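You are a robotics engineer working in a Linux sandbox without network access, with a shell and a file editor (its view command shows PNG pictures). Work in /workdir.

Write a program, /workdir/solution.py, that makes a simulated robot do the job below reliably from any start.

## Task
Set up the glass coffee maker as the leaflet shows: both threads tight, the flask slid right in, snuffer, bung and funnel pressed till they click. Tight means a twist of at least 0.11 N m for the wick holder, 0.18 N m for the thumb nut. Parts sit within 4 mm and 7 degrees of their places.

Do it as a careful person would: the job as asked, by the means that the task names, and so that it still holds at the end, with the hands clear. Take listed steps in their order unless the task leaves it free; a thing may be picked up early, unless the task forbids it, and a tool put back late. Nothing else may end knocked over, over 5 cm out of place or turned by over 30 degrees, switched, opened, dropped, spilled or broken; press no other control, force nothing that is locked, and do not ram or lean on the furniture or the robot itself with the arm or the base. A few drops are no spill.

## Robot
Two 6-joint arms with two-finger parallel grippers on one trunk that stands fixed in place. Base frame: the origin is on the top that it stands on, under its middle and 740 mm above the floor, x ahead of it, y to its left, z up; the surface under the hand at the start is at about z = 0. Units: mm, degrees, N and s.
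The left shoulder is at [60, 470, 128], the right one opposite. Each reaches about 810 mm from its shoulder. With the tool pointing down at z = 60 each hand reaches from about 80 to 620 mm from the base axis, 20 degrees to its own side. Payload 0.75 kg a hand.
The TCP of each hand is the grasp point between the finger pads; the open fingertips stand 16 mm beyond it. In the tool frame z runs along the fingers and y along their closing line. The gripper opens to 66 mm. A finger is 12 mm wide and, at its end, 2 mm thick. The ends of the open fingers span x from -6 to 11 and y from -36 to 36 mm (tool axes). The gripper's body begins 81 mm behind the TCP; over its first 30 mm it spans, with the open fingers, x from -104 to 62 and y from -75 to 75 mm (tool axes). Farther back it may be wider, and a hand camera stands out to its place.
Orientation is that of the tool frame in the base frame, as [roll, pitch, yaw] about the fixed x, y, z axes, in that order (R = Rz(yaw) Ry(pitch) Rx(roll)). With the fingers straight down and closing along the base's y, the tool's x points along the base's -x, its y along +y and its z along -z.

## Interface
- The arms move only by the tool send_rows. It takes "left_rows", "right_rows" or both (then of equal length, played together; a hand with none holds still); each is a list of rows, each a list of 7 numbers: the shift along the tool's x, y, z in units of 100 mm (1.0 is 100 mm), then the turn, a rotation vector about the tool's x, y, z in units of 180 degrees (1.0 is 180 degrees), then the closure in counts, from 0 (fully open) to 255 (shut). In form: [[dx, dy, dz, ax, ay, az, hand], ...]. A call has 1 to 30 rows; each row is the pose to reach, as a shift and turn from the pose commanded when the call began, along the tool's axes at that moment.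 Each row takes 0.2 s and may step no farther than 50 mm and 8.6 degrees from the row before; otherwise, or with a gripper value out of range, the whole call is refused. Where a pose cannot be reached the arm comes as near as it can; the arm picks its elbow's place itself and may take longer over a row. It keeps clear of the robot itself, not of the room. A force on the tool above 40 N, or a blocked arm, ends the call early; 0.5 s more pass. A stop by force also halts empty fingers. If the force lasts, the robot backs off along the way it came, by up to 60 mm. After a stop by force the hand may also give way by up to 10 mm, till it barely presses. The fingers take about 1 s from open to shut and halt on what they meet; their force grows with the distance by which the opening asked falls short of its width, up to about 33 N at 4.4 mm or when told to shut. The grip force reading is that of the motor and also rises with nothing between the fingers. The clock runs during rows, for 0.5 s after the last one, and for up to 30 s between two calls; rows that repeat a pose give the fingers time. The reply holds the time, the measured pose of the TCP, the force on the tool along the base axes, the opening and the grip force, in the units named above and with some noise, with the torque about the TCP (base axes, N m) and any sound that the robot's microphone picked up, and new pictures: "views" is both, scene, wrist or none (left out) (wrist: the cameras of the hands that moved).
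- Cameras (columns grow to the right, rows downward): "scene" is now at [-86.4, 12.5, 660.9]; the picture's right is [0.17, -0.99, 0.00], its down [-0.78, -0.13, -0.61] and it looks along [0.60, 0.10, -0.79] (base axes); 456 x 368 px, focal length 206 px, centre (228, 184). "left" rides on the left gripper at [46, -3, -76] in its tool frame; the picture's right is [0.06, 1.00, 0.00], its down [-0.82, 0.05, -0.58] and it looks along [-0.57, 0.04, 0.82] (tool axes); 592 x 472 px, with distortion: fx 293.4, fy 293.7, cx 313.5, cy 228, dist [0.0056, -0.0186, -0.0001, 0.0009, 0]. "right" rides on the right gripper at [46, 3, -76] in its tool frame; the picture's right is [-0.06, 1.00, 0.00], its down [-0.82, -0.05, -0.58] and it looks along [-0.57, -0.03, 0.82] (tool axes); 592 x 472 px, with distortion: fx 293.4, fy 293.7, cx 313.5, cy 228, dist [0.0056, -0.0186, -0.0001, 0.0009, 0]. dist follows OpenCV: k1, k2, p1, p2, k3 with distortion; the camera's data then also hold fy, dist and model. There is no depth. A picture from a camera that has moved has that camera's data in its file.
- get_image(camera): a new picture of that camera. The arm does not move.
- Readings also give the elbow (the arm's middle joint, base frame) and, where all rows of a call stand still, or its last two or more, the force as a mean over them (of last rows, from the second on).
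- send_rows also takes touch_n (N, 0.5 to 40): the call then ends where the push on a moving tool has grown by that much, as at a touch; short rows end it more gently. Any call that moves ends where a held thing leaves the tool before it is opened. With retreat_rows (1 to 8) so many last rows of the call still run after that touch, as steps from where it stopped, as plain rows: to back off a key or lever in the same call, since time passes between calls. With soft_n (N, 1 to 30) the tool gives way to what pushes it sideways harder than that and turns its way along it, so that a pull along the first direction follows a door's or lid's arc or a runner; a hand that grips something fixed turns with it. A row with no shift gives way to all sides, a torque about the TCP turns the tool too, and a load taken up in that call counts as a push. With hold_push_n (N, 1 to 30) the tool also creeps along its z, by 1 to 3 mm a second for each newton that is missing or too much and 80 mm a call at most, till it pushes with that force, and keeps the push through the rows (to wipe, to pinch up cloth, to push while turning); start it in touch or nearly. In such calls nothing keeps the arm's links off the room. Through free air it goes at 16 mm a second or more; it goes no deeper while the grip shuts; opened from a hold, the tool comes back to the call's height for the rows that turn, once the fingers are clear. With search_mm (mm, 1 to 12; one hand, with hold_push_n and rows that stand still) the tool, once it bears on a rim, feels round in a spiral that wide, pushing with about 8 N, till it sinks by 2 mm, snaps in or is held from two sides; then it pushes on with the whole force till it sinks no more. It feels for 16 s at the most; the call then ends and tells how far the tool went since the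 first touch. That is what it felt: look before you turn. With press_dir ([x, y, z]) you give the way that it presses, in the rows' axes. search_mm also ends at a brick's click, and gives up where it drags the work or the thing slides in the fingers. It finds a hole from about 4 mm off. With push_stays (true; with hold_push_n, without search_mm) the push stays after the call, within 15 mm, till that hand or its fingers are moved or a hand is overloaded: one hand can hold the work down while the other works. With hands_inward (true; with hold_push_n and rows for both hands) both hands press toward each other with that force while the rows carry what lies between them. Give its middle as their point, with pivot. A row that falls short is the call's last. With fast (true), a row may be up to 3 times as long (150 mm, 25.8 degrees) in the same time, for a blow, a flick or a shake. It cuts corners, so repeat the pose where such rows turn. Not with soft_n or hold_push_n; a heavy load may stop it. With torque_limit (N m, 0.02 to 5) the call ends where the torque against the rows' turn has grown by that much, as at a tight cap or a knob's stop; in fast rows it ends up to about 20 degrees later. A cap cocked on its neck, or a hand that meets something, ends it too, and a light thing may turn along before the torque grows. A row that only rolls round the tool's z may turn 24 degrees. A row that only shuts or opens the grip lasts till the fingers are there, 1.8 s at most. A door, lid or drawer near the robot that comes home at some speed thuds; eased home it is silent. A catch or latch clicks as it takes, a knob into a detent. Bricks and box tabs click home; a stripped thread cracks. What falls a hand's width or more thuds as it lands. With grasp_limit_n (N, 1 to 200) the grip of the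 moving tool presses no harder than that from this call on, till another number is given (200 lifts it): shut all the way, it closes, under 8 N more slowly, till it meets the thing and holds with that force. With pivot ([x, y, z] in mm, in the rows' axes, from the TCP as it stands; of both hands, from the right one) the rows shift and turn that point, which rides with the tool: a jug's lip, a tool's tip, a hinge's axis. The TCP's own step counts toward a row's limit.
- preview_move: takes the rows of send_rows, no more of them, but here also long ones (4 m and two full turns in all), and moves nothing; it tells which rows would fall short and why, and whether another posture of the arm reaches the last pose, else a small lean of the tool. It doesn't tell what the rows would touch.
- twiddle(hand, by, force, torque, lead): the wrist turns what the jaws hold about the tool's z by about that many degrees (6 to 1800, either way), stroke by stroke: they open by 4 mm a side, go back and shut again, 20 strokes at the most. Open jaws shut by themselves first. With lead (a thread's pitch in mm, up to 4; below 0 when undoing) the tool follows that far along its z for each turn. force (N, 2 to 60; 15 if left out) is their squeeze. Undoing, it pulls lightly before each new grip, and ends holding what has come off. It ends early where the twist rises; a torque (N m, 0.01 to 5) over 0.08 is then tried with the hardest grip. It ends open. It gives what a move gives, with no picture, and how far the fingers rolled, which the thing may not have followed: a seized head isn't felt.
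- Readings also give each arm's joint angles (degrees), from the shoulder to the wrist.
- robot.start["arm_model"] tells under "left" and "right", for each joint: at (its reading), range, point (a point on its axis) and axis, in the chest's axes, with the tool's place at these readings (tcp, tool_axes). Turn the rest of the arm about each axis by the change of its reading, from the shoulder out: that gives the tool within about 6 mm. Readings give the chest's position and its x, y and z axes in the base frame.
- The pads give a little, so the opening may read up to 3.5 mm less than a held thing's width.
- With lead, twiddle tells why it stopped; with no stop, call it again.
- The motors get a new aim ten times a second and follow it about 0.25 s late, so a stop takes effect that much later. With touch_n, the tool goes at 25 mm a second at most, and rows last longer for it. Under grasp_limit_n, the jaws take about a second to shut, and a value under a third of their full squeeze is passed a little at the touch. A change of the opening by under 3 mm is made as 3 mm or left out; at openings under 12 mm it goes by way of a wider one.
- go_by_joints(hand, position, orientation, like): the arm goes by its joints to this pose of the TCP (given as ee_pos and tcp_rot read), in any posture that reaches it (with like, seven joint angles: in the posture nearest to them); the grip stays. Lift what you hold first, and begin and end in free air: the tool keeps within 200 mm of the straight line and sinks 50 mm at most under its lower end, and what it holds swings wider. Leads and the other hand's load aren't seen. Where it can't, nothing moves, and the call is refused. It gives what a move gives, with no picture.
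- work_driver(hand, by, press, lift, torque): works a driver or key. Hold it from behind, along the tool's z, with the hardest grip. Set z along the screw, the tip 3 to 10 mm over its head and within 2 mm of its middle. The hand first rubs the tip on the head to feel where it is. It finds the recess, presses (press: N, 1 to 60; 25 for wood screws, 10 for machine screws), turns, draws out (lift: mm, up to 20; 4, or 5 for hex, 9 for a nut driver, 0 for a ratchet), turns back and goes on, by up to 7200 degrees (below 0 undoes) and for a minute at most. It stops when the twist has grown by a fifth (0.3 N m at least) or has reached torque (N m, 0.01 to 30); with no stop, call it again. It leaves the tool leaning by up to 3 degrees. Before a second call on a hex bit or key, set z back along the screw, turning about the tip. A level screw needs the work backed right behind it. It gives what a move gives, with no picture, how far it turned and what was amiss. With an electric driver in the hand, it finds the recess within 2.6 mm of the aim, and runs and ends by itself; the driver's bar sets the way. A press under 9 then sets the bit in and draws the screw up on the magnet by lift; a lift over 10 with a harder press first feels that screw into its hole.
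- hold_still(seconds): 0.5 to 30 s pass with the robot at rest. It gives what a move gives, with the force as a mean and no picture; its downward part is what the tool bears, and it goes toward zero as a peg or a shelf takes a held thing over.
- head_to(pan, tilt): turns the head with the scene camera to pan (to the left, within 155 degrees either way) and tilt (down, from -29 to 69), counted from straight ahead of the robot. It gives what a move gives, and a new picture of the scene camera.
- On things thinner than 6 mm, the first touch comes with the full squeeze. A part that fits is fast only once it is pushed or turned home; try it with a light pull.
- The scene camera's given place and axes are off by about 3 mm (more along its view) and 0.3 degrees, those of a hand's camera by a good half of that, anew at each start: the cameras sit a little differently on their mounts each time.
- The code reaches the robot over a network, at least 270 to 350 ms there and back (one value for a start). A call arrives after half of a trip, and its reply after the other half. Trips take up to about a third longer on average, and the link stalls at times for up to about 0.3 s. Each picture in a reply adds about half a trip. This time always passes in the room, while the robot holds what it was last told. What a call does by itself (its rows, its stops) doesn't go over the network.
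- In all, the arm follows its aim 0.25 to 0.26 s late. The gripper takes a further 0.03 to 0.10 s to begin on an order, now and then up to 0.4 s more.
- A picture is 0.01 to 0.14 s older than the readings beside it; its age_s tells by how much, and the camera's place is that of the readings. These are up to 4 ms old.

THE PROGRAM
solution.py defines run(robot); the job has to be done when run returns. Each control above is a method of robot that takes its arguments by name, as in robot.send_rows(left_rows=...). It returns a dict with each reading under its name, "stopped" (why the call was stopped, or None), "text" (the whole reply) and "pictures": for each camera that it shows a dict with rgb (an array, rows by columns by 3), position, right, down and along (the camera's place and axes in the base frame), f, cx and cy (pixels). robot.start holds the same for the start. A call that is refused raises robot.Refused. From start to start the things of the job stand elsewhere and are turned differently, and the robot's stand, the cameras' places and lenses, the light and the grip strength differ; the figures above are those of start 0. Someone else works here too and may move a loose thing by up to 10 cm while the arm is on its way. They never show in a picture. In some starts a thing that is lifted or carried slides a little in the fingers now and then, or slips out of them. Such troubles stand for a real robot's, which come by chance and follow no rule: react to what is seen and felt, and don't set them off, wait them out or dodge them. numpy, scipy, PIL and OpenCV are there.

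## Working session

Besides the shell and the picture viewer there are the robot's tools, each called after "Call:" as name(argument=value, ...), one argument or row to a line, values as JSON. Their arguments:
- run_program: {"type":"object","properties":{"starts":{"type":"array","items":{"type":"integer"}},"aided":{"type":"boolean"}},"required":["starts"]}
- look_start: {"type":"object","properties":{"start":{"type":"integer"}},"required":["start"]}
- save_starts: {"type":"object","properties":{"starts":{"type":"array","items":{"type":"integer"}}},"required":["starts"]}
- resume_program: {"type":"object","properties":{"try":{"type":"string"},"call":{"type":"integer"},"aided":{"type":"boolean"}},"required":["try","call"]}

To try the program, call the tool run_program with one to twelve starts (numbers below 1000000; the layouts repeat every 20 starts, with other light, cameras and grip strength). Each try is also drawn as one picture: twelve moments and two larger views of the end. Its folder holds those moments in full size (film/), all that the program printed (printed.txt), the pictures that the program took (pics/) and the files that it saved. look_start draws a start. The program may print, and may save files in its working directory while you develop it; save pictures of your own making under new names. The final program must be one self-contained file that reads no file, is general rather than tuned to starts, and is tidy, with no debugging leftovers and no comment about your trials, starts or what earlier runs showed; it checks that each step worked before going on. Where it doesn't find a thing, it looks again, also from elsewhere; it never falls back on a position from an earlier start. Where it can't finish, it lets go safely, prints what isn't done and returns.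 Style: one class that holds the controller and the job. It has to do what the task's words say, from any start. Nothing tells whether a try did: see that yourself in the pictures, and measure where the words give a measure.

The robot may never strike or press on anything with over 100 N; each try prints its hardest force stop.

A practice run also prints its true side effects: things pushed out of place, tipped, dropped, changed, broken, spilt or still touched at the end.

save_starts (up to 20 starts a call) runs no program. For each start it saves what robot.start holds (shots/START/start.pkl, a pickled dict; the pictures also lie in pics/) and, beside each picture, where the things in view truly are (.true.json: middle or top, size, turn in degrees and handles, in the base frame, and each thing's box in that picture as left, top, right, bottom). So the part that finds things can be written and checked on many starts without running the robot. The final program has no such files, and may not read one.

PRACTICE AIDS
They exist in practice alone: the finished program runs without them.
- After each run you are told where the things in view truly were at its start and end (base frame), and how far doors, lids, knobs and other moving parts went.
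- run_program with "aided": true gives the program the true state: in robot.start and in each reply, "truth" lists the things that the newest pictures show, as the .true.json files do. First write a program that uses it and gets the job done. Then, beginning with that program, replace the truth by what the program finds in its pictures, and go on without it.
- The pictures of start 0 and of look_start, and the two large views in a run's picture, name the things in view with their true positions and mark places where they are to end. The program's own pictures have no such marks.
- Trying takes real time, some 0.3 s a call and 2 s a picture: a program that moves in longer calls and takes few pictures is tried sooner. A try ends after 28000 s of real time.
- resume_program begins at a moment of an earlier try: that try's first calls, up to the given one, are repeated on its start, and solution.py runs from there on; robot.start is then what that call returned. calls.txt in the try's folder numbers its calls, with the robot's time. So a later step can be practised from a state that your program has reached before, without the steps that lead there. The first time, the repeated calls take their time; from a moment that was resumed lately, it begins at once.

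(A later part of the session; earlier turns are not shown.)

```bash
cd /workdir; cat src/c_vision.py src/d_task.py
```

```text
# --------------------------------------------------------------- pictures

# Colours as logarithms of green, red over green and green over blue, less those of the table's wood.
PAINTS = {
    "table": [(0, 0, 0), (-0.25, 0.02, 0.04)],
    "wood": [(-0.1, 0, -0.02), (-0.45, 0.08, 0.08)],
    "steel": [(0.15, -0.18, -0.36), (-0.25, -0.15, -0.3), (-0.55, -0.04, -0.12)],
    "white": [(0.2, -0.18, -0.33), (-0.1, -0.12, -0.22)],
    "dark": [(-0.65, -0.16, -0.34), (-1.0, -0.12, -0.28), (-0.9, -0.02, -0.08), (-1.4, -0.08, -0.22)],
    "glass": [(-0.22, -0.1, -0.1)],
    "brass": [(-0.45, 0.05, 0.26), (-0.7, 0.1, 0.45), (-0.8, 0.18, 0.55), (-0.15, 0.0, 0.2), (0.3, -0.18, -0.2)],
    "copper": [(-0.3, 0.22, -0.02), (-0.7, 0.28, 0.08), (-1.0, 0.4, 0.28), (-1.1, 0.25, 0.05)],
    "red": [(-0.5, 0.42, -0.2), (-0.9, 0.55, -0.12), (-1.3, 0.6, -0.1)],
}
PAINT_SPREAD = np.array([0.22, 0.05, 0.1], np.float32)
TO_HUES = np.array([[0, 1, 0], [1, -1, 0], [0, 1, -1]], np.float32)
UNCOVERED = 1e4
FINGERTIP_LINES = [((-1.5, 33, 16), (10.2, 0, 0)), ((-1.5, 33, 16), (-4.3, 0, -25)), ((8.8, 34, 16), (5.9, 7.1, -25))]


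def lens_pose(picture):
    pose = shift(picture["position"])
    pose[:3, :3] = Rotation.from_matrix(np.array([picture[axis] for axis in ("right", "down", "along")]).T).as_matrix()
    return pose


def view_of(camera, picture):
    """A picture with its colours and edge directions worked out."""
    sharp = cv2.GaussianBlur(picture["rgb"].astype(np.float32), (0, 0), 0.7)
    tone = np.log(sharp + 25)
    across, down = (cv2.Sobel(tone, cv2.CV_32F, *order) / 8 for order in ((1, 0), (0, 1)))
    grain = np.dstack([(across ** 2 - down ** 2).sum(2), 2 * (across * down).sum(2)])
    grain /= (norm(grain) + 0.03 ** 2)[..., None]
    return SimpleNamespace(
        camera=camera, sharp=sharp, hues=tone @ TO_HUES.T, paints={},
        grain=cv2.GaussianBlur(grain, (0, 0), 0.8).view(np.complex64)[..., 0],
        focal=np.array([picture["f"], picture.get("fy", picture["f"])]), centre=(picture["cx"], picture["cy"]),
        bend=picture.get("dist", np.zeros(5)), cover=np.full(sharp.shape[:2], UNCOVERED, np.float32), wood=None)


def project(view, points):
    """The pixels of points that are given in the camera's frame."""
    depth = np.maximum(points[..., 2], 1)
    x, y = points[..., 0] / depth, points[..., 1] / depth
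    k1, k2, p1, p2, _ = view.bend
    square = np.minimum(x * x + y * y, 2.2)
    swell = 1 + square * (k1 + square * k2) + 2 * (p1 * np.clip(y, -2, 2) + p2 * np.clip(x, -2, 2))
    return np.stack([x * swell + p2 * square, y * swell + p1 * square], -1) * view.focal + view.centre


def cells_of(view, points):
    """Row and column of each point, and whether it shows there, in front of the robot."""
    rows, columns = view.cover.shape
    pixels = np.clip(project(view, points) + 0.5, 0, [columns - 1, rows - 1]).astype(int)
    cells = pixels[..., 1], pixels[..., 0]
    return cells, view.cover[cells] > points[..., 2]


def cover_with(view, pieces, balls, blur):
    """Note at each pixel how near the robot comes, from convex pieces and balls in the camera's frame."""
    balls = balls[balls[:, 2] > balls[:, 3] + 5]
    ring = np.array(arc(0, 0, 1, 0, 360, 13))
    toward = unit(balls[:, :3])
    right = unit(np.cross(toward, [0, 1, 0.01]))
    hoops = balls[:, None, :3] + balls[:, 3, None, None] * (ring @ np.stack([right, np.cross(toward, right)], 1))
    shapes = [(piece[:, 2].mean() - 4, piece) for piece in pieces if piece[:, 2].max() > 5]
    for depth, corners in sorted(shapes + list(zip(balls[:, 2] - balls[:, 3], hoops)), key=lambda shape: -shape[0]):
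        pixels = np.clip(project(view, corners), -9000, 9000).round().astype(np.int32)
        cv2.fillConvexPoly(view.cover, cv2.convexHull(pixels), float(depth))
    view.cover[[0, -1]] = view.cover[:, [0, -1]] = -UNCOVERED
    view.cover = cv2.erode(view.cover, cv2.getStructuringElement(cv2.MORPH_ELLIPSE, (2 * blur + 1,) * 2))


def likeness(view, paint):
    """For each pixel, how sure it is that it shows this paint."""
    if paint not in view.paints:
        scaled = (view.hues - view.wood) / PAINT_SPREAD

        def near(colours):
            return sum(np.exp(-0.5 * cv2.transform((scaled - np.float32(colour) / PAINT_SPREAD) ** 2, np.ones((1, 3))))
                       for colour in colours)
        own = near(PAINTS[paint])
        view.paints[paint] = own / (own + 0.03 + (paint not in ("table", "wood")) * 2 * near(PAINTS["table"]))
    return view.paints[paint]


def colour_match(view, spots, paints):
    """How well spots in the camera's frame show their paints; those out of sight count for nothing."""
    (rows, columns), shown = cells_of(view, spots)
    total = 0
    for paint in set(paints):
        own = paints == paint
        total = total + ((likeness(view, paint)[rows[..., own], columns[..., own]] - 0.3) * shown[..., own]).sum(-1)
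    return total / max(len(paints), 1)


def evidence(view, model, poses):
    """How strongly the picture speaks for each of some poses of a model."""
    across = (poses[:, 0, :3] + 1j * poses[:, 1, :3]) @ model.normals.T
    cells, shown = cells_of(view, carry(poses, model.points))
    edges = (((view.grain[cells] * across.conj() / across).real - 0.2) * shown).sum(-1) / max(len(model.points), 8)
    return 50 * edges + 25 * colour_match(view, carry(poses, model.spots), model.paints)


def search(view, model, prior, spread, random):
    """The pose near a prior that the picture speaks for best, by rounds of trying many and keeping the best."""
    values, vectors = np.linalg.eigh(spread)
    root = vectors * np.sqrt(np.maximum(values, 0))
    pixels = project(view, carry(prior @ nudge(np.vstack([np.zeros(6), root.T])), model.points))
    sways = np.median(norm(pixels[1:] - pixels[0]), 1)
    tried = np.zeros((1, 6))
    width = 1.3
    while width * norm(sways) > 0.9:
        count = int(np.clip(12 * (width * norm(sways)) ** 1.5, 100, 1500))
        tried = np.vstack([tried, tried[random.integers(len(tried), size=count)]
                           + random.normal(size=(count, 6)) * width])
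        scores = evidence(view, model, prior @ nudge(tried @ root.T)) - 0.5 * norm(tried) ** 2
        tried = tried[np.argsort(-scores)[:count // 50 + 2]]
        width *= 0.4
    return prior @ nudge(root @ tried[0])


def find_edges(view, pixels, across, reach):
    """Along the line through each pixel, the offset of the likeliest edge and its contrast."""
    offsets = np.arange(-reach - 1, reach + 1.01, 0.5)
    lines = pixels[:, None] + offsets[:, None] * across[:, None]
    profile = sum(cv2.remap(view.sharp, np.float32(lines + aside * across[:, None, ::-1] * [-1, 1]), None,
                            cv2.INTER_CUBIC, borderMode=cv2.BORDER_REPLICATE) for aside in (-1, 0, 1)) / 3
    slope = norm(profile[:, 2:] - profile[:, :-2])
    before, at, after = slope[:, :-2], slope[:, 1:-1], slope[:, 2:]
    contrast = at / (profile[:, 2:-2].mean(2) + 25) * (at > before) * (at >= after)
    best = np.arange(len(pixels)), (contrast / (contrast + 0.05) * np.exp(-(offsets[2:-2] / reach) ** 2)).argmax(1)
    refinement = np.clip((before - after)[best] / np.minimum((before - 2 * at + after)[best], -1e-6), -1, 1) / 4
    return offsets[2:-2][best[1]] + refinement, contrast[best]


def snap(view, model, pose, prior, spread):
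    """Lay a model's edges onto the picture's; gives the pose, what the picture tells of it and how well it fits."""
    for reach in (4, 3, 2):
        points, normals = carry(pose, model.points), model.normals @ pose[:3, :3].T
        cells, shown = cells_of(view, points)
        across = unit(normals[:, :2])
        offsets, contrast = find_edges(view, project(view, points), across, reach)
        slope = np.c_[model.normals, np.radians(np.cross(model.points, model.normals))]
        slope *= (view.focal[0] / np.maximum(points[:, 2] * norm(normals[:, :2]), 1))[:, None]
        strayed, step = six_of(inv(prior) @ pose), np.zeros(6)
        for _ in range(4):
            misses = offsets - slope @ step
            fitting = shown * contrast ** 2 / (contrast ** 2 + 0.035 ** 2) / (1 + (misses / (0.35 * reach)) ** 2)
            grasp = slope.T @ (slope * fitting[:, None])
            pull = slope.T @ (fitting * offsets)
            step = spread @ np.linalg.solve(np.eye(6) + grasp @ spread, pull + grasp @ strayed) - strayed
        pose = pose @ nudge(step)
    return SimpleNamespace(pose=pose, weight=grasp, pull=pull - grasp @ step, shown=shown.sum(),
                           fit=fitting.sum() / max(shown.sum(), 1))


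def fingertip_model(eye):
    """The outline of the open fingers' ends, as seen from a point."""
    starts, ways = np.moveaxis(np.vstack([FINGERTIP_LINES, np.multiply(FINGERTIP_LINES, [1, -1, 1])]), 1, 0)
    points = (starts + np.linspace(0.1, 0.9, 16)[:, None, None] * ways).reshape(-1, 3)
    return SimpleNamespace(points=points, normals=unit(np.cross(np.tile(ways, (16, 1)), points - eye)),
                           spots=np.zeros((0, 3)), paints=np.array([]))


def plan_points(pitch=5.0):
    """A grid on the table's plane, all round the robot."""
    return np.mgrid[-700:701:pitch, -400:801:pitch, :1].transpose(1, 2, 3, 0)[:, :, 0, [1, 0, 2]]


def prism(corners, apex=(0, 0, 1e9)):
    """The planes (outward normal, offset) that rise from round some points of the table, straight up or to an apex."""
    corners = cv2.convexHull(np.float32(corners)[:, :2].copy())[:, 0].astype(float)
    corners = np.c_[corners, np.zeros(len(corners))]
    normals = unit(np.cross(np.roll(corners, -1, 0) - corners, apex - corners))
    return np.c_[normals, (normals * corners).sum(1)]


def beyond(planes, points):
    """How far points lie outside a convex body."""
    return (points @ planes[:, :3].T - planes[:, 3]).max(-1)


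# --------------------------------------------------------------- the task

# What a part goes on, its pose there, how far above that it begins to enter, the height and width at which it is
# gripped, and the push that seats it. Threaded parts are given where they rest on the start of their threads.
Step = namedtuple("Step", "base seat entry grip width push")
STEPS = {
    BURNER: Step(STAND, shift(0, 0, 6), 6, 17, 52, 4),
    WICK: Step(BURNER, shift(0, 0, 30.5), 5.5, 11.5, 30.6, 4),
    SNUFFER: Step(WICK, shift(0, 0, 14.8), 12.2, 12, 18, 24),
    BRACKET: Step(STAND, POST @ shift(0, 0, 176), 31, 12, 23.2, 5),
    NUT: Step(STAND, POST @ shift(0, 0, 201.7), 5.3, 16, 27.6, 4),
    FLASK: Step(BRACKET, shift(72, 0, -100), 4, 120, 51.8, 0),
    BUNG: Step(FLASK, shift(0, 0, 113.7), 12.3, 22, 42, 26),
    FUNNEL: Step(BUNG, shift(0, 0, -87.7), 112, 212, 2.5, 24),
    ROD: Step(FUNNEL, shift(0, 0, 90), 127, 110, 13, 0),
    LID: Step(FUNNEL, shift(0, 0, 212), 5, 28, 20.4, 0),
}
CLICKING = (SNUFFER, BUNG, FUNNEL)

# Degrees till a thread seats, mm a turn, N m a degree from there on, the twist to reach and the push while turning.
Thread = namedtuple("Thread", "run pitch stiffness twist push")
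THREADS = {WICK: Thread(720, 2, 0.007, 0.16, 19), NUT: Thread(2160, 1, 0.013, 0.27, 3)}

# How far things may give way, along and about their own axes, when something is fitted onto them.
PLAY = {STAND: (2, 2, 0, 0, 0, 1.5), BURNER: (0.7, 0.7, 0, 0, 0, 0), BRACKET: (0.2, 0.2, 0, 0.3, 0.3, 0.7),
        FLASK: (1.5, 1.5, 0.2, 1, 1, 0)}
RIM, NECK = 32.5, 105


def approach(name):
    """A part's way to its seat, as offsets from there; it is lined up at the second and let go at the last."""
    if name == FLASK:
        return np.array([(85, 0, 4), (55, 0, 4), (-1.5, 0, 4), (-1.5, 0, -1)])
    entry = STEPS[name].entry
    return np.outer([entry + (25 if entry < 100 else 15), entry + 3, 24 * (name == ROD)], UP)


def loose_gap(name):
    return max(STEPS[name].width + 11, 24)


def backed(pose, mm):
    """A tool pose drawn back and up."""
    return shift(np.multiply.outer(mm, UP / 2)) @ pose @ shift(np.multiply.outer(mm, -UP / 2))


def nose(name):
    """The point of a part that has to find its way in."""
    return UP * NECK * (name == FLASK)


def grasp_of(name, heading, tilt, aside=0):
    """The tool's pose in a part's frame; the pads rise with the tilt, so that the fingers reach no lower."""
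    angle = np.radians(np.abs(tilt))
    height = STEPS[name].grip + np.maximum(8 * np.cos(angle) + 6 * np.sin(angle) - 8, 0) * (name != FUNNEL)
    return spin(Z, heading) @ hand_pose(np.stack(np.broadcast_arrays(0, aside, height), -1), 0, tilt)


def grasps_of(name):
    """Kinds of grasp with their drawbacks; in each, the tool's poses that differ by a turn about the part's axis."""
    headings = np.arange(0, 360, 15)
    if name == FUNNEL:
        return [(abs(tilt - 50) / 2, grasp_of(name, headings, tilt, aside))
                for tilt in (40, 45, 50, 55, 60) for aside in (-RIM, RIM)]
    turns = [[0], [180]] if name == BRACKET else [headings]
    return [(max(tilt / 4, -tilt / 2), grasp_of(name, turn, tilt)) for tilt in (-30, -20, -10, 0, 10, 20, 30, 40, 45, 50, 55, 60) for turn in turns]
```

```bash
cd /workdir; cat src/e_world.py
```

```text
# ---------------------------------------------------------- what is where

LENS = {"left": "left camera", "right": "right camera", "scene": "scene camera"}
FOOT = {hand: hand + " shoulder" for hand in HANDS}
SLOTS = ([(hand, kind) for hand in HANDS for kind in ("offset", "flex", "drift")]
         + [*LENS.values(), *FOOT.values(), *THINGS])
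SLOT = {name: slice(6 * index, 6 * index + 6) for index, name in enumerate(SLOTS)}
PROBES = np.vstack([np.zeros(6 * len(SLOTS)), PROBE * np.eye(6 * len(SLOTS))])
JOINT_DOUBTS = {"offset": (1.2, 1.2, 1.2, 3, 3, 3), "flex": (0, 0.03, 0.03, 0.15, 0.25, 0),
                "drift": (0.07, 0.07, 0.07, 0.15, 0.15, 0.2)}
USUAL_FLEX = np.array([0, -0.03, -0.035, -0.19, -0.3, 0])
LEAFLET_TOP, OVERHANG = (0, 0, 1, 275), 35
ANCHORS = {STAND: ((0, 0, 6), "steel"), BURNER: ((0, 0, 20), "copper"), WICK: ((0, 0, 10), "brass"),
           SNUFFER: ((0, 0, 14), "steel"), BRACKET: ((0, 0, 14), "dark"), NUT: ((0, 0, 16), "brass"),
           FLASK: ((0, 0, 36), "glass"), BUNG: ((0, 0, 18), "red"), FUNNEL: ((0, 0, 160), "glass"),
           ROD: ((0, 0, 48), "white"), LID: ((0, 0, 10), "dark"), FULL_RACK: ((-30, 0, 150), "glass")}
LEAST_FIT = {FLASK: 0.42, FUNNEL: 0.35, RACK: 0.3, FULL_RACK: 0.35}
SURE = 13
NOWHERE = shift(0, 0, -5000)
SIGHT_STEPS = np.r_[1.5, 2.5, np.arange(4, 30, 2), np.arange(30, 300, 4)]


def reach_for(view, name):
    """How far off a camera can tell a thing from others."""
    return 380 if GIRTH[name] < 16 else view.reach


class CoffeeMakerJob:
    """Keeps track of arms and parts in one Kalman filter, moves the arms and does the job."""

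    def __init__(self, robot):
        self.robot = robot
        self.random = np.random.default_rng(0)
        self.shoulder = {hand: np.array(robot.start["arm_model"][hand]["point"][1]) + robot.start["chest position"]
                         for hand in HANDS}
        self.read_tool, self.joints, self.gap, self.order = {}, {}, {}, {}
        self.slack = {hand: np.zeros(6) for hand in HANDS}
        self.opening = {hand: WIDEST for hand in HANDS}
        self.parent, self.base, self.wood = {}, {}, {}
        self.lost = set(THINGS).difference(IN_RACK)
        self.sides = (-560, 560)
        self.table = prism([(x, y) for x in (-50, 380) for y in (-340, 340)])
        self.leaflet = np.vstack([self.table + [0, 0, 0, 20], LEAFLET_TOP])  # till it is found it may be anywhere
        self.daring, self.heard = 0, ""
        self.turned = dict.fromkeys(THREADS, 0)
        self.bias = np.zeros(6 * len(SLOTS))
        self.doubt = np.zeros((len(self.bias),) * 2)
        self.read(robot.start)
        for hand in HANDS:
            self.resync(hand)
            self.put(FOOT[hand], None, shift(self.shoulder[hand]), (2, 2, 2, 0.15, 0.15, 0))
            self.put(LENS[hand], hand, inv(self.read_tool[hand]) @ lens_pose(robot.start["pictures"][hand]),
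                     (1.8, 1.8, 2.5, 0.18, 0.18, 0.18))
            self.bias[SLOT[hand, "flex"]] = USUAL_FLEX
            for kind, doubts in JOINT_DOUBTS.items():
                self.doubt[SLOT[hand, kind], SLOT[hand, kind]] = np.diag(np.square(doubts))
        for name in THINGS:
            self.put(name, RACK if name in IN_RACK else None, IN_RACK.get(name, NOWHERE), (1, 1, 0.5, 0.7, 0.7, 0))

    # ------------------------------------------------------------- filter

    def put(self, name, parent, pose, doubts):
        """Place a thing anew, with these standard deviations along and about its own axes."""
        self.parent[name], self.base[name] = parent, pose
        self.doubt[SLOT[name]] = self.doubt[:, SLOT[name]] = 0
        self.loosen(name, doubts)

    def loosen(self, name, doubts, frame=np.eye(4)):
        """Allow that a thing has moved, along and about the axes of a frame that is given in its own."""
        self.doubt[SLOT[name], SLOT[name]] += scatter(doubts, frame)

    def forget_drift(self, hand, turned):
        """What is known of an arm's small local errors fades as it moves."""
        slot, kept = SLOT[hand, "drift"], np.exp(-np.abs(turned * JOINT_EFFORT).sum() / 50)
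        self.bias[slot] *= kept
        self.doubt[slot] *= kept
        self.doubt[:, slot] *= kept
        self.doubt[slot, slot] += (1 - kept ** 2) * np.diag(np.square(JOINT_DOUBTS["drift"]))

    def true_links(self, hand, joints, errors=PROBES[0]):
        offset, flex, drift = ((self.bias + errors)[..., SLOT[hand, kind]] for kind in JOINT_DOUBTS)
        frames = links(np.zeros(3), joints + offset + drift + flex * own_weight(joints))
        return self.pose(FOOT[hand], errors)[..., None, :, :] @ frames

    def tool_at(self, hand, joints):
        return self.true_links(hand, joints)[..., 6, :, :]

    def solve(self, hand, pose):
        """The joint readings at which the tool truly has a pose."""
        offset, flex, drift = (self.bias[SLOT[hand, kind]] for kind in JOINT_DOUBTS)
        joints = inverse(np.zeros(3), inv(self.base[FOOT[hand]]) @ pose) - offset - drift
        return joints - flex * own_weight(joints)

    def pose(self, name, errors=PROBES[0]):
        if name is None:
            return np.eye(4)
        if name in HANDS:
            return self.true_links(name, self.joints[name], errors)[..., 6, :, :]
        own = self.base[name] if errors.ndim == 1 else self.base[name] @ nudge(errors[:, SLOT[name]])
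        return self.pose(self.parent[name], errors) @ own

    def within(self, frame, name):
        return inv(self.pose(frame)) @ self.pose(name)

    def relation(self, frame, name, errors=0):
        """A thing's pose in a frame, and how that varies with all that is in doubt."""
        poses = inv(self.pose(frame, PROBES + errors)) @ self.pose(name, PROBES + errors)
        return poses[0], six_of(inv(poses[0]) @ poses[1:]).T / PROBE

    def attach(self, name, parent):
        """From now on a thing moves with another."""
        self.base[name], slope = self.relation(parent, name)
        self.parent[name] = parent
        self.doubt[SLOT[name]] = slope @ self.doubt
        self.doubt[:, SLOT[name]] = self.doubt @ slope.T

    def learn(self, frame, name, pose, weight, pull=np.zeros(6), noise=np.zeros((6, 6))):
        """Take in that a thing has about this pose in a frame; weight and pull are those of the measurement's cost."""
        errors = 0 * self.bias
        for _ in range(3):
            expected, slope = self.relation(frame, name, errors)
            gain = self.doubt @ slope.T @ inv(np.eye(6) + weight @ (slope @ self.doubt @ slope.T + noise))
            errors = gain @ (pull + weight @ (six_of(inv(expected) @ pose) + slope @ errors))
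        self.doubt -= gain @ weight @ slope @ self.doubt
        self.doubt = (self.doubt + self.doubt.T) / 2
        self.bias += errors
        for thing in self.base:
            self.base[thing] = self.base[thing] @ nudge(errors[SLOT[thing]])
            self.bias[SLOT[thing]] = 0

    def pin(self, name, parent, pose, doubts):
        """Take in that a thing rests on another with this pose."""
        self.attach(name, parent)
        self.learn(parent, name, pose, np.diag(1 / np.square(doubts)))

    def known(self, name):
        return not any(name in self.family(lost) for lost in self.lost)

    def held(self, hand):
        return next((name for name in THINGS if self.parent.get(name) == hand), None)

    def family(self, name):
        """A part and all that sits on it."""
        return [name] + [member for child in THINGS if self.parent.get(child) == name for member in self.family(child)]

    # ------------------------------------------------------------- seeing

    def view(self, camera, picture=None):
        """A picture, with the robot marked in it and the colour of the table's wood."""
        view = view_of(LENS[camera], picture or self.robot.get_image(camera=camera)["pictures"][camera])
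        into = inv(self.pose(view.camera))
        pieces, balls = [], [FIXED_BALLS]
        for hand in HANDS:
            pieces += list(carry(into @ self.pose(hand), finger_slices(self.gap[hand])))
            balls += [np.column_stack(self.limbs(hand, self.joints[hand]))] * (hand != camera)
        balls = np.vstack(balls)
        cover_with(view, pieces, np.c_[carry(into, balls[:, :3]), balls[:, 3]], 2 if camera == "scene" else 4)
        points = plan_points().reshape(-1, 3)
        points = points[beyond(self.table, points) < 0]
        cells, shown = cells_of(view, carry(into, points))
        hues = view.hues[cells][shown]
        woody = hues[(hues[:, 1] > 0.08) & (hues[:, 1] < 0.35) & (hues[:, 2] > 0.22)]
        if len(woody) > max(300, len(hues) / 3) or not self.wood:
            self.wood[camera] = np.median(woody, 0)
        view.wood = self.wood.get(camera, self.wood.get("scene"))
        view.reach = 1100 if camera == "scene" else 520
        return view

    def model(self, view, name, pose, others=(), count=400):
        """The edges and the painted spots of a thing that a camera sees when the thing has this pose before it."""
        eye = inv(pose)[:3, 3]
        step = max(2.5 * norm(eye - HULLS[name]).min() / view.focal[0], 0.8)
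        points, normals = contour(SHAPES[name], eye, min(step, GIRTH[name] / 3))
        spots, outward, paints = skin(name, 4)
        front = np.flatnonzero((outward * unit(eye - spots)).sum(1) > 0.3)
        opaque = [[body for body in shape if body.paint != "glass"] for shape in (SHAPES[name], *others)]

        def in_sight(points, most):
            pixels = project(view, carry(pose, points))
            chosen = np.flatnonzero((np.abs(pixels - view.centre) < np.add(view.centre, 60)).all(1))
            chosen = self.random.permutation(chosen)[:2 * most]
            ways = eye - points[chosen]
            rays = points[chosen, None] + unit(ways)[:, None] * np.minimum(SIGHT_STEPS, norm(ways)[:, None])[..., None]
            free = np.ones(len(chosen), bool)
            for shape in opaque:
                free[free] = distance_to(shape, rays[free]).min(1) > -0.5
            return chosen[free][:most]

        edges, painted = in_sight(points, count), front[in_sight(spots[front], 20 + count // 5)]
        return SimpleNamespace(points=points[edges], normals=normals[edges], spots=spots[painted],
                               paints=paints[painted])

    def fit_fingers(self, hand):
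        """Find how a hand's camera sits, from where it sees the open fingers."""
        view = self.view(hand)
        view.cover[1:-1, 1:-1] = UNCOVERED
        prior, slope = self.relation(view.camera, hand)
        model, spread = fingertip_model(inv(prior)[:3, 3]), slope @ self.doubt @ slope.T
        fit = snap(view, model, search(view, model, prior, spread, self.random), prior, spread)
        if fit.fit > 0.7:
            self.learn(view.camera, hand, fit.pose, fit.weight, fit.pull, scatter((0.3, 0.2, 0.5, 0.2, 0.2, 0.2)))

    def sight(self, view, name):
        """Seek a thing in a picture near where it is thought to be and learn from it; None if too little shows."""
        prior, slope = self.relation(view.camera, name)
        others = [placed(SHAPES[other], self.within(name, other)) for other in THINGS if other != name
                  and norm(self.within(name, other)[:3, 3]) < BULK[name] + BULK[other] + 80]
        model = self.model(view, name, prior, others)
        if cells_of(view, carry(prior, model.points))[1].sum() < 24:
            return None
        middle = model.points.mean(0)
        ray, size = middle - inv(prior)[:3, 3], np.sqrt(np.mean(norm(model.points - middle) ** 2))
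        slip = 0.12 + 0.15 * norm(ray) / view.focal[0]
        noise = scatter(slip * np.array([1, 1, norm(ray) / size, 80 / size, 80 / size, 60 / size]), facing(middle, ray))
        spread = slope @ self.doubt @ slope.T + noise
        pose = search(view, model, prior, spread, self.random)
        model = self.model(view, name, pose, others)
        fit = snap(view, model, pose, prior, spread)
        self.last = fit, model, evidence(view, model, fit.pose[None])[0], prior, spread
        if fit.shown < 24 or fit.fit < LEAST_FIT.get(name, 0.55):
            return False
        self.learn(view.camera, name, fit.pose, fit.weight, fit.pull, noise)
        return True

    def look(self, camera):
        """Take a picture, sight what it should show and seek in it what is missing."""
        view = self.view(camera)
        hulls = {name: carry(self.within(view.camera, name), HULLS[name]) for name in THINGS}
        share = {name: (cells_of(view, hull)[1] & (norm(hull) < view.reach)).mean() for name, hull in hulls.items()}
        names = sorted(filter(share.get, share), key=lambda name: -share[name] * BULK[name] / norm(hulls[name]).mean())
        before, trials = (self.bias, self.doubt, self.base), []
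        for first in range(min(len(names), 3) or 1):
            self.bias, self.doubt, self.base = (store.copy() for store in before)
            verdicts = {name: self.sight(view, name) for name in names[first:] + names[:first]}
            seen = [name for name in verdicts if verdicts[name]]
            absent = [name for name in verdicts if verdicts[name] is False and share[name] > 0.7]
            trials.append((seen, absent, self.bias, self.doubt, self.base))
            if len(absent) < max(len(seen), 1):  # else the first may have been moved and misled the rest
                break
        view.seen, absent, self.bias, self.doubt, self.base = max(trials, key=lambda trial: len(trial[0]))
        self.lost = self.lost.union(name for name in absent if self.parent[name] is None).difference(view.seen)
        view.seen += self.find(view)
        return view

    def survey_table(self, view):
        """Find the table's edges, square to the robot, and the leaflet, the one big thing on it."""
        points = plan_points()
        xs, ys = points[0, :, 0], points[:, 0, 1]
        cells, shown = cells_of(view, carry(inv(self.pose(view.camera)), points))
        light, red, yellow = np.moveaxis((view.hues - view.wood)[cells], -1, 0)
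        pale = shown & (yellow + 0.15 * np.clip(light, -0.7, 0.3) < -0.19)
        wood, ahead = shown & ~pale & (red > -0.12), (xs > 200) & (xs < 380)
        self.sides = ys[wood[:, ahead].sum(1) > 0.6 * shown[:, ahead].sum(1)][[0, -1]]
        seen = wood.sum(0) > 30
        tones = np.interp(xs, xs[seen], np.ma.median(np.ma.array(light - 2 * red, mask=~wood), 0)[seen])
        steps = np.convolve(np.pad(tones, 8, "edge"), np.sign(np.arange(-8, 9)) / 8, "valid")
        edges = [xs[(sense * steps * beside).argmax()] if (sense * steps * beside).max() > 0.2 else end
                 for sense, beside, end in ((-1, xs < -30, xs[0]), (1, xs > 250, xs[-1]))]
        self.table = prism([(x, y) for x in edges for y in self.sides])
        pale = np.uint8(pale & (beyond(self.table, points) < -10))
        pales, woods = (cv2.blur(np.float32(mask), (29, 29)) for mask in (pale, wood))
        near = cv2.dilate(np.uint8((pales > 0.2) & (pales > 5 * woods)), np.ones((37, 37)))
        hidden = points[cv2.morphologyEx(pale & near, cv2.MORPH_OPEN, np.ones((6, 6))) > 0]
        self.leaflet = np.array([(0, 0, 1, NOWHERE[2, 3])])
        if len(hidden):
            self.leaflet = np.vstack([prism(hidden), LEAFLET_TOP])
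        if len(hidden) and beyond(self.table, hidden).max() < -25 < hidden[:, 0].min():  # seen whole, it ends at the farthest sightline
            eye = self.pose(view.camera)[:3, 3]
            slopes = prism(cv2.boxPoints(cv2.minAreaRect(np.float32(hidden[:, :2]))), eye)
            self.leaflet = np.vstack([self.leaflet, slopes[(slopes[:, :3] @ (hidden.mean(0) - eye * [1, 1, 0])).argmax()]])

    def table_points(self, pitch):
        """A grid over the table, without the leaflet's place."""
        grid = plan_points(pitch).reshape(-1, 3)
        return grid[(beyond(self.table, grid) < 0) & (beyond(self.leaflet, grid) > 10)]

    def candidates(self, view, name, reach, rests=(np.eye(4),)):
        """The likeliest places of a thing on the table, each with its evidence."""
        into = inv(self.pose(view.camera))
        pitch = np.clip(GIRTH[name] / 5, 2.5, 6)
        grid = self.table_points(pitch)
        grid = grid[norm(carry(into, grid)) < reach]
        anchor, paint = ANCHORS[name]
        telling = cv2.GaussianBlur(likeness(view, paint), (0, 0), 0.8)
        poses = []
        for rest in rests:
            turns = spin(Z, np.arange(0, 360, 10 if name in ANGULAR or lean_of(rest) % 180 > 1 else 360)) @ rest
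            cells, shown = cells_of(view, carry(into, grid + moved(rest, anchor) * UP))
            likely = grid[shown & (telling[cells] > 0.08)]
            likely = self.random.permutation(likely)[:60000 // len(turns)]
            poses += [shift(likely - moved(turn, anchor) * [1, 1, 0]) @ turn for turn in turns]
        poses = np.vstack(poses)
        if not len(poses):
            return []
        eyes = inv(into @ poses)[:, :3, 3]
        aspects = np.unique(np.round(unit(eyes) * 3), axis=0, return_inverse=True)[1].ravel()
        scores, found = np.zeros(len(poses)), []
        for aspect in set(aspects):
            own = np.flatnonzero(aspects == aspect)
            model = self.model(view, name, into @ poses[own[norm(eyes[own] - eyes[own].mean(0)).argmin()]], count=50)
            scores[own] = np.concatenate([evidence(view, model, into @ poses[own[first:first + 2000]])
                                          for first in range(0, len(own), 2000)])
        while len(found) < 8 and scores.max(initial=0) > 0:
            pose = poses[scores.argmax()]
            alike = np.abs(poses[:, :3, :3] - pose[:3, :3]).max((1, 2)) < 0.3
            scores[alike & (norm(moved(poses, anchor) - moved(pose, anchor)) < 0.2 * GIRTH[name] + 12)] = 0
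            found.append(self.judge(view, name, pose, pitch))
        return found

    def judge(self, view, name, pose, doubt):
        """How sure it is that a thing lies on the table near a pose, and its best pose there."""
        camera, frame = self.pose(view.camera), inv(pose) @ shift(pose[:3, 3])
        yaw = 6 if name in ANGULAR or lean_of(pose) % 180 > 1 else 0
        prior, spread = inv(camera) @ pose, scatter([doubt, doubt, 1, 0, 0, yaw], frame)
        model = self.model(view, name, prior, count=200)
        if len(model.points) < 8:
            return 0, pose
        fit = snap(view, model, search(view, model, prior, spread, self.random), prior, spread)
        sureness = evidence(view, model, fit.pose[None])[0] * fit.fit * (fit.fit > LEAST_FIT.get(name, 0.58))
        return sureness * (2 if name == FULL_RACK else 1), camera @ fit.pose

    def blot(self, view, names):
        """Let the patches of a picture that known things explain count for nothing else."""
        for name in names:
            pose = self.within(view.camera, name)
            pixels = project(view, carry(pose, SKINS[name])).round().astype(int)
            for pixel in pixels[(np.abs(pixels) < 1000).all(1)]:
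                cv2.circle(view.cover, pixel.tolist(), int(2.5 * view.focal[0] / norm(pose[:3, 3])) + 1, 0, -1)

    def find(self, view):
        """Place those missing things that a picture shows on the table, the surest first; gives their names."""
        self.blot(view, filter(self.known, THINGS) if self.lost else ())
        finds, found = [], []
        for name in filter(self.lost.__contains__, THINGS):
            shape = FULL_RACK if name == RACK else name
            finds += [(score, name, shape, pose) for score, pose in self.candidates(view, shape, reach_for(view, name))
                      if score > SURE]
        while finds:
            _, name, _, pose = max(finds, key=lambda find: find[0])
            self.put(name, view.camera, inv(self.pose(view.camera)) @ pose, (3, 3, 3, 1, 1, 3 * (name in ANGULAR)))
            self.pin(name, None, shift(-pose[2, 3] * UP) @ pose, (np.inf, np.inf, 0.3, 0.2, 0.2, np.inf))
            self.lost.remove(name)
            found += [member for member in self.family(name) if self.sight(view, member)]
            self.blot(view, self.family(name))
            finds = [(self.judge(view, shape, at, 1)[0] if norm((at - pose)[:2, 3]) < 250 else score, other, shape, at)
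                     for score, other, shape, at in finds if other != name]
            finds = [find for find in finds if find[0] > SURE]
        return found
```

```bash
cd /workdir; cat src/f_motion.py src/g_survey.py
```

```text
    # ------------------------------------------------------------- moving

    def read(self, reply):
        self.reply = reply
        self.heard += "".join(line for line in reply["text"].splitlines() if "heard" in line)
        for hand in HANDS:
            pose = shift(reply[hand + "_ee_pos"])
            pose[:3, :3] = Rotation.from_euler("xyz", reply[hand + "_tcp_rot"], degrees=True).as_matrix()
            joints = inverse(self.shoulder[hand], pose)
            self.forget_drift(hand, joints - self.joints.get(hand, joints))
            self.read_tool[hand], self.joints[hand], self.gap[hand] = pose, joints, reply[hand + "_finger_gap"]

    def resync(self, hand):
        """Take the arm to be at rest and unloaded, so that its reading tells its order."""
        self.order[hand] = self.joints[hand] + self.slack[hand] - SAG * own_weight(self.joints[hand])

    def send(self, hand, orders, **options):
        """Play joint orders as rows; true if they ran to their end."""
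        ends = np.vstack([self.order[hand], orders])
        tools = links(self.shoulder[hand], ends)[:, 6]
        steps = six_of(inv(tools[:-1]) @ tools[1:])
        counts = np.maximum(norm(steps[:, :3]) / 42, norm(steps[:, 3:]) / 7.5).astype(int) + 1
        orders = np.vstack([np.linspace(a, b, count + 1)[1:] for a, b, count in zip(ends, ends[1:], counts)])
        closure = round(255 * (1 - self.opening[hand] / WIDEST))
        for first in range(0, len(orders), 30):
            batch = np.vstack([self.order[hand], orders[first:first + 30]])
            poses = links(self.shoulder[hand], batch)[:, 6]
            steps = six_of(inv(poses[0]) @ poses[1:]) / np.repeat([100, 180], 3)
            self.read(self.robot.send_rows(**{hand + "_rows": [[*step, closure] for step in steps.tolist()]}, **options))
            self.order[hand] = batch[-1]
            halted = self.reply["stopped"] or "out of reach" in self.reply["text"]
            if halted:
                self.slack[hand] = np.zeros(6)
                self.resync(hand)
            self.mind_load(hand)
            if halted:
                return False
        return True

    def mind_load(self, hand):
        """Notice when the fingers have shut on nothing."""
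        name = self.held(hand)
        if name and self.gap[hand] < 1:
            self.put(name, None, shift(self.pose(name)[:3, 3] * [1, 1, 0]), np.zeros(6))
            self.lost.add(name)
            raise RuntimeError(f"the {name} slipped out of the fingers")

    def grip(self, hand, opening):
        opening = min(opening, WIDEST)
        if opening != self.opening[hand]:
            self.opening[hand] = opening
            self.send(hand, self.order[hand][None])

    def orders_for(self, hand, path):
        """The orders that make the joints' readings follow a path despite friction and sag."""
        at, orders = self.joints[hand], []
        for joints in path:
            moving = np.abs(joints - at) > 0.04
            self.slack[hand] = np.where(moving, FRICTION * np.sign(joints - at), self.slack[hand])
            at = np.where(moving, joints, at)
            orders.append(at + self.slack[hand])
        return np.array(orders) - SAG * own_weight(path)

    def drive(self, hand, path):
        """Follow a path of joint readings through free air."""
        orders = self.orders_for(hand, path)
        arrived = self.send(hand, np.vstack([orders, orders[-1]]))
        self.resync(hand)
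        if not arrived:
            raise RuntimeError(f"the {hand} arm was stopped: {self.reply['stopped'] or 'out of reach'}")

    def glide(self, hand, goal, step=8.0):
        """Go straight to a pose."""
        self.drive(hand, self.solve(hand, line(self.pose(hand), goal, step, 3)))

    def settle(self, hand, goal, onward, tip=PAD[:3, 3], within=0.6):
        """Bring a point of the tool onto its line, each joint arriving the way it will go on, so friction is taken up."""
        target = self.solve(hand, goal)
        sense = np.where(self.solve(hand, shift(10 * onward) @ goal) >= target, 1, -1)
        for _ in range(5):
            miss = moved(goal, tip) - moved(self.pose(hand), tip)
            slack_wrong = self.slack[hand] * sense <= 0
            if norm(np.cross(miss, onward)) < within and abs(miss @ onward) < 2 * within and not slack_wrong.any():
                break
            back = sense * (0.15 + FRICTION / 2) * (slack_wrong | ((target - self.joints[hand]) * sense < 0.04))
            self.drive(hand, target - np.outer([1, 1, 0.6, 0.25, 0], back))
            within *= 1.15

    def bearing(self, hand, joints, force, tip=PAD[:3, 3]):
        """What to add to the joints' orders so that a point of the tool exerts a force."""
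        frames = self.true_links(hand, joints)
        return COMPLIANCE * joint_torques(frames, moved(frames[..., 6, :, :], tip), force)

    def press(self, hand, force, tip=PAD[:3, 3]):
        """Make a point of the tool exert a force from where it is, and no other."""
        joints = self.joints[hand]
        order = joints + self.slack[hand] - SAG * own_weight(joints) + self.bearing(hand, joints, force, tip)
        self.send(hand, np.linspace(self.order[hand], order, 4)[[1, 2, 3, 3]])

    def follow(self, hand, way):
        """Go along a charted way, slowly at both ends."""
        dense = np.vstack([way[:1]] + [np.linspace(a, b, 41)[1:] for a, b in zip(way, way[1:])])
        tools = unchart(self.shoulder[hand], dense)
        path, steps = self.solve(hand, tools), six_of(inv(tools[:-1]) @ tools[1:])
        effort = np.max([norm(steps[:, :3]) / 30, norm(steps[:, 3:]) / 6, np.abs(np.diff(path, axis=0)).max(1) / 7], 0)
        gone = np.r_[0, np.cumsum(effort + 1e-9)]
        count = int(gone[-1]) + 4
        pace = np.minimum(np.minimum(np.arange(1, count + 1) / 2, np.arange(count, 0, -1) / 4), 1)
        marks = np.cumsum(pace) / pace.sum() * gone[-1]
        self.drive(hand, np.stack([np.interp(marks, gone, angles) for angles in path.T], -1))

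    def route(self, hand, goal, margin=18.0):
        """Charted corners of a short, clear way to a pose, or None: trees grow from both ends till they meet."""
        shoulder = self.shoulder[hand]
        ends = np.array([chart(shoulder, self.pose(hand)), chart(shoulder, goal)])

        def rooms(charted):
            joints = self.solve(hand, unchart(shoulder, charted))
            return np.minimum(self.clearance(hand, joints).min(1), margin + 4 * joint_room(joints))

        at_ends = rooms(ends)

        def clear(starts, stops):
            """The margin may dwindle toward an end that lies close to something."""
            verdicts = np.ones(len(starts), bool)
            for spacing in (70, 10):
                legs = [np.linspace(a, b, int(norm((b - a) * CHART_SCALE) / spacing) + 3)
                        for a, b in zip(starts[verdicts], stops[verdicts])]
                if legs:
                    path = np.vstack(legs)
                    needed = (at_ends[:, None] - 1 + 0.15 * cdist(ends * CHART_SCALE, path * CHART_SCALE)).min(0)
                    verdicts[verdicts] = np.logical_and.reduceat(rooms(path) >= np.minimum(margin, needed),
                                                                 np.cumsum([0] + [len(leg) for leg in legs[:-1]]))
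            return verdicts

        trees, tried = ([ends[:1]], [ends[1:]]), set()
        for attempt in range(14):
            tips = [np.array([way[-1] for way in tree]) for tree in trees]
            lengths = [np.array([norm(np.diff(way, axis=0) * CHART_SCALE).sum() for way in tree]) for tree in trees]
            cost = cdist(tips[0] * CHART_SCALE, tips[1] * CHART_SCALE) + lengths[0][:, None] + lengths[1]
            cost *= self.random.uniform(1, 1 + attempt / 8, cost.shape)
            pairs = [pair for pair in zip(*np.unravel_index(cost.argsort(None), cost.shape)) if pair not in tried][:24]
            tried.update(pairs)
            first, second = np.array(pairs, int).reshape(-1, 2).T
            for index in np.flatnonzero(clear(tips[0][first], tips[1][second])):
                way, kept = np.vstack([trees[0][first[index]], trees[1][second[index]][::-1]]), [0]
                while kept[-1] < len(way) - 1:
                    later = np.arange(kept[-1] + 1, len(way))
                    kept.append(later[clear(way[[kept[-1]] * len(later)], way[later])].max(initial=later[0]))
                return way[kept]
            for tree, own, others in zip(trees, tips, tips[::-1]):
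                roots = self.random.integers(len(tree), size=16)
                shoots = own[roots] + ((self.random.normal(size=(16, 6)) * [6, 50, 50, 15, 0, 0] + [0, 0, 90, 0, 0, 0])
                                       * self.random.uniform(0, 1.4, (16, 1)))
                shoots += (self.random.choice(others, 16) - shoots) * self.random.uniform(0, 1, (16, 6)) ** 4
                if not self.held(hand) or attempt > 6:
                    shoots[:, 5] += self.random.normal(size=16) * 15
                tree += [np.vstack([tree[root], shoot])
                         for root, shoot, fine in zip(roots, shoots, clear(own[roots], shoots)) if fine]
        return None

    def limbs(self, hand, joints, riders=np.zeros((0, 4))):
        """Centres and radii of balls that cover an arm and its hand, and of those that ride on the tool."""
        frames, balls = self.true_links(hand, joints), np.vstack([HAND_BALLS, riders])
        arm = np.stack([moved(frames[..., link, :, :], centre) for link, centre, _ in ARM_BALLS], -2)
        return (np.concatenate([arm, carry(frames[..., 6, :, :], balls[:, :3])], -2),
                np.r_[[radius for _, _, radius in ARM_BALLS], balls[:, 3]])

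    def riders(self, hand, gap=None, ignore=()):
        """Balls that cover the fingers and what they hold."""
        load = [carry(self.within(hand, name), HULLS[name]) for name in self.family(hand)[1:] if name not in ignore]
        return np.vstack([finger_balls(self.gap[hand] if gap is None else gap)]
                         + [np.c_[points, np.ones(len(points))] for points in load])

    def clearance(self, hand, joints, riders=None, ignore=(), partner=None):
        """For each posture and ball of an arm, its room from anything else; the bulky balls keep more.

        The other arm is taken in the postures given as partner, else as it stands.
        """
        centres, radii = self.limbs(hand, joints, self.riders(hand) if riders is None else riders)
        radii[:ARM_END] += 8
        radii[ARM_END:HAND_END] += 2
        inside = np.minimum(centres[..., 1] - self.sides[0], self.sides[1] - centres[..., 1]) + OVERHANG + 8
        room = np.minimum(centres[..., 2], inside) - radii
        things = [(SHAPES[name], self.pose(name), BULK[name], 0) for name in THINGS
                  if name not in (*ignore, *self.family(hand))]
        things += [(TRUNK, np.eye(4), 700, 0)]
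        things += [(ARM_BASE, shift(self.shoulder[side] * [1, 1, 0]), 200, ARM_END * (side == hand)) for side in HANDS]
        for solids, pose, size, first in things:
            near = norm(centres - pose[:3, 3]) < size + radii + 30
            near[:, :first] = False
            gaps = distance_to(solids, carry(inv(pose), centres[near])) - radii[np.nonzero(near)[1]]
            room[near] = np.minimum(room[near], gaps)
        room = np.minimum(room, beyond(self.leaflet, centres) - radii - 10)
        body, upper = slice(ARM_END, HAND_END), slice(0, ARM_END - 6, 2)
        own = norm(centres[:, body, None] - centres[:, None, upper]) - radii[upper]
        room[:, body] = np.minimum(room[:, body], own.min(-1) - radii[body] + 10)
        for posture in [self.joints[OTHER[hand]]] if partner is None else partner:
            others, sizes = self.limbs(OTHER[hand], posture, finger_balls(self.gap[OTHER[hand]]))
            near = norm(centres[..., None, :] - others[[6, 14, ARM_END + 3]]).min(-1) < 280
            apart = (cdist(centres[near], others) - sizes).min(-1) - radii[np.nonzero(near)[1]] - 8
            room[near] = np.minimum(room[near], apart)
        return room

    def trouble(self, hand, poses, **surroundings):
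        """For each row of tool poses, how near its worst one comes to a joint's end or to anything else."""
        joints = self.solve(hand, poses)
        slack = joint_room(joints).min(1)
        costs = np.where(slack > 0, 15 * np.exp(-np.abs(slack) / 3), np.inf)
        for first in range(0, (slack > 0).sum(), 50):
            rows = np.flatnonzero(slack > 0)[first:first + 50]
            room = self.clearance(hand, joints[rows].reshape(-1, 6), **surroundings)
            room[:, HAND_END:] += 5 * (room[:, HAND_END:] > 0)
            room = room.reshape(len(rows), -1)
            costs[rows] += np.where(room.min(1) > 0, np.sqrt((3000 * np.exp(-np.abs(room) / 2.5)).sum(1)), np.inf)
        return costs

    def go_to_best(self, hand, poses, costs):
        """Travel to the cheapest of some poses that a way leads to; gives its index."""
        costs = costs + self.random.normal(size=len(costs)) * self.daring
        for _ in range(4):
            best = costs.argmin()
            if costs[best] == np.inf:
                break
            way = self.route(hand, poses[best])
            if way is not None:
                self.follow(hand, way)
                return best
            costs[norm(six_of(inv(poses[best]) @ poses) * [1, 1, 1, 3, 3, 3]) < 90] = np.inf
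        raise RuntimeError(f"no clear way for the {hand} arm")

    # ---------------------------------------------------------- searching

    def park(self, hand):
        """Raise a hand over its own side of the table."""
        inward = -np.sign(self.shoulder[hand][1])
        poses = unchart(self.shoulder[hand], np.array([(inward * azimuth, radius, 280, 0, 0, 20)
                                                       for azimuth in (10, 30) for radius in (330, 400)]))
        if norm(self.pose(hand)[:3, 3] - poses[:, :3, 3]).min() > 40:
            self.go_to_best(hand, poses, self.trouble(hand, poses[:, None]) + np.arange(len(poses)))

    def peer(self, hand, point, distance, elevation, across=np.zeros(3), partner=None):
        """Give a hand's camera a free view of a point from about this far and high, and across a direction."""
        headings, tilts = np.mgrid[-180:180:15, -45:76:10].reshape(2, -1)
        lens, poses, costs = self.base[LENS[hand]], [], []
        for stretch in (1, 1.25, 1.6):
            sightline = carry(lens, np.outer(np.linspace(0, stretch * distance, 21), unit(np.array([0, -0.28, 1]))))
            tools = shift(point) @ spin(Z, headings) @ spin(Y, 180 - tilts) @ shift(-sightline[-1])
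            rays = unit(moved(tools, lens[:3, 3]) - point)
            riders = np.vstack([self.riders(hand), np.c_[sightline[2:15], np.zeros(13)]])
            poses.append(tools)
            costs.append(self.trouble(hand, tools[:, None], riders=riders, partner=partner) + 30 * (stretch - 1)
                         + np.abs(np.degrees(np.arcsin(rays[:, 2])) - elevation) / 3 + 25 * (rays @ across) ** 2
                         + norm((self.solve(hand, tools) - self.joints[hand]) * JOINT_EFFORT) / 30)
        self.go_to_best(hand, np.vstack(poses), np.concatenate(costs))
        return self.look(hand)

    def overlook(self, point):
        """Look down at a point of the table with the nearer hand, from above any tall thing that is missing."""
        hand = "left" if point[1] > 0 else "right"
        self.park(OTHER[hand])
        self.grip(hand, WIDEST)
        return self.peer(hand, point, 380 if self.lost & {STAND, FLASK, RACK} else 280, 70)

    def seek(self, name):
        """Make sure that a thing's place is known: try where it was, what the head sees, then all of the table."""
        if self.known(name):
            return
        root = next(lost for lost in self.lost if name in self.family(lost))
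        spots = [self.pose(root)[:3, 3]] * bool(self.pose(root)[2, 3] > -100)
        for hand in HANDS:
            self.park(hand)
        view = self.look("scene")
        guesses = self.candidates(view, FULL_RACK if root == RACK else root, view.reach)
        spots += [pose[:3, 3] * [1, 1, 0] for _, pose in sorted(guesses, key=lambda guess: -guess[0])[:3]]
        sweep = self.table_points(60)
        sweep = sweep[np.min([norm(sweep - shoulder * [1, 1, 0]) for shoulder in self.shoulder.values()], 0) > 130]
        spots = np.array(spots + sorted(sweep, key=lambda spot: norm(spot - (spots or sweep)[0]))).reshape(-1, 3)
        while len(spots) and not self.known(name):
            spot, spots = spots[0], spots[1:]
            with suppress(RuntimeError):
                view = self.overlook(spot)
                ahead = carry(inv(self.pose(view.camera)), spots[:, None] + 25 * np.vstack([np.eye(3), -np.eye(2, 3)]))
                spots = spots[~(cells_of(view, ahead)[1] & (norm(ahead) < reach_for(view, root))).all(1)]
        if not self.known(name):
            raise RuntimeError(f"the {name} is nowhere to be seen")

    def begin(self):
        """Survey the table, and let both hands' cameras find how their arms truly stand."""
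        self.read(self.robot.head_to(pan=0, tilt=66))
        self.put(LENS["scene"], None, lens_pose(self.reply["pictures"]["scene"]), (3, 3, 5, 0.3, 0.3, 0.3))
        for hand in HANDS:
            self.park(hand)
        view = self.view("scene")
        self.survey_table(view)
        self.find(view)
        for hand in HANDS:
            self.fit_fingers(hand)
        self.seek(STAND)
        for hand in HANDS:
            self.park(OTHER[hand])
            self.peer(hand, self.pose(STAND)[:3, 3], 380, 60)
        for name in (RACK, FLASK):
            self.seek(name)
```

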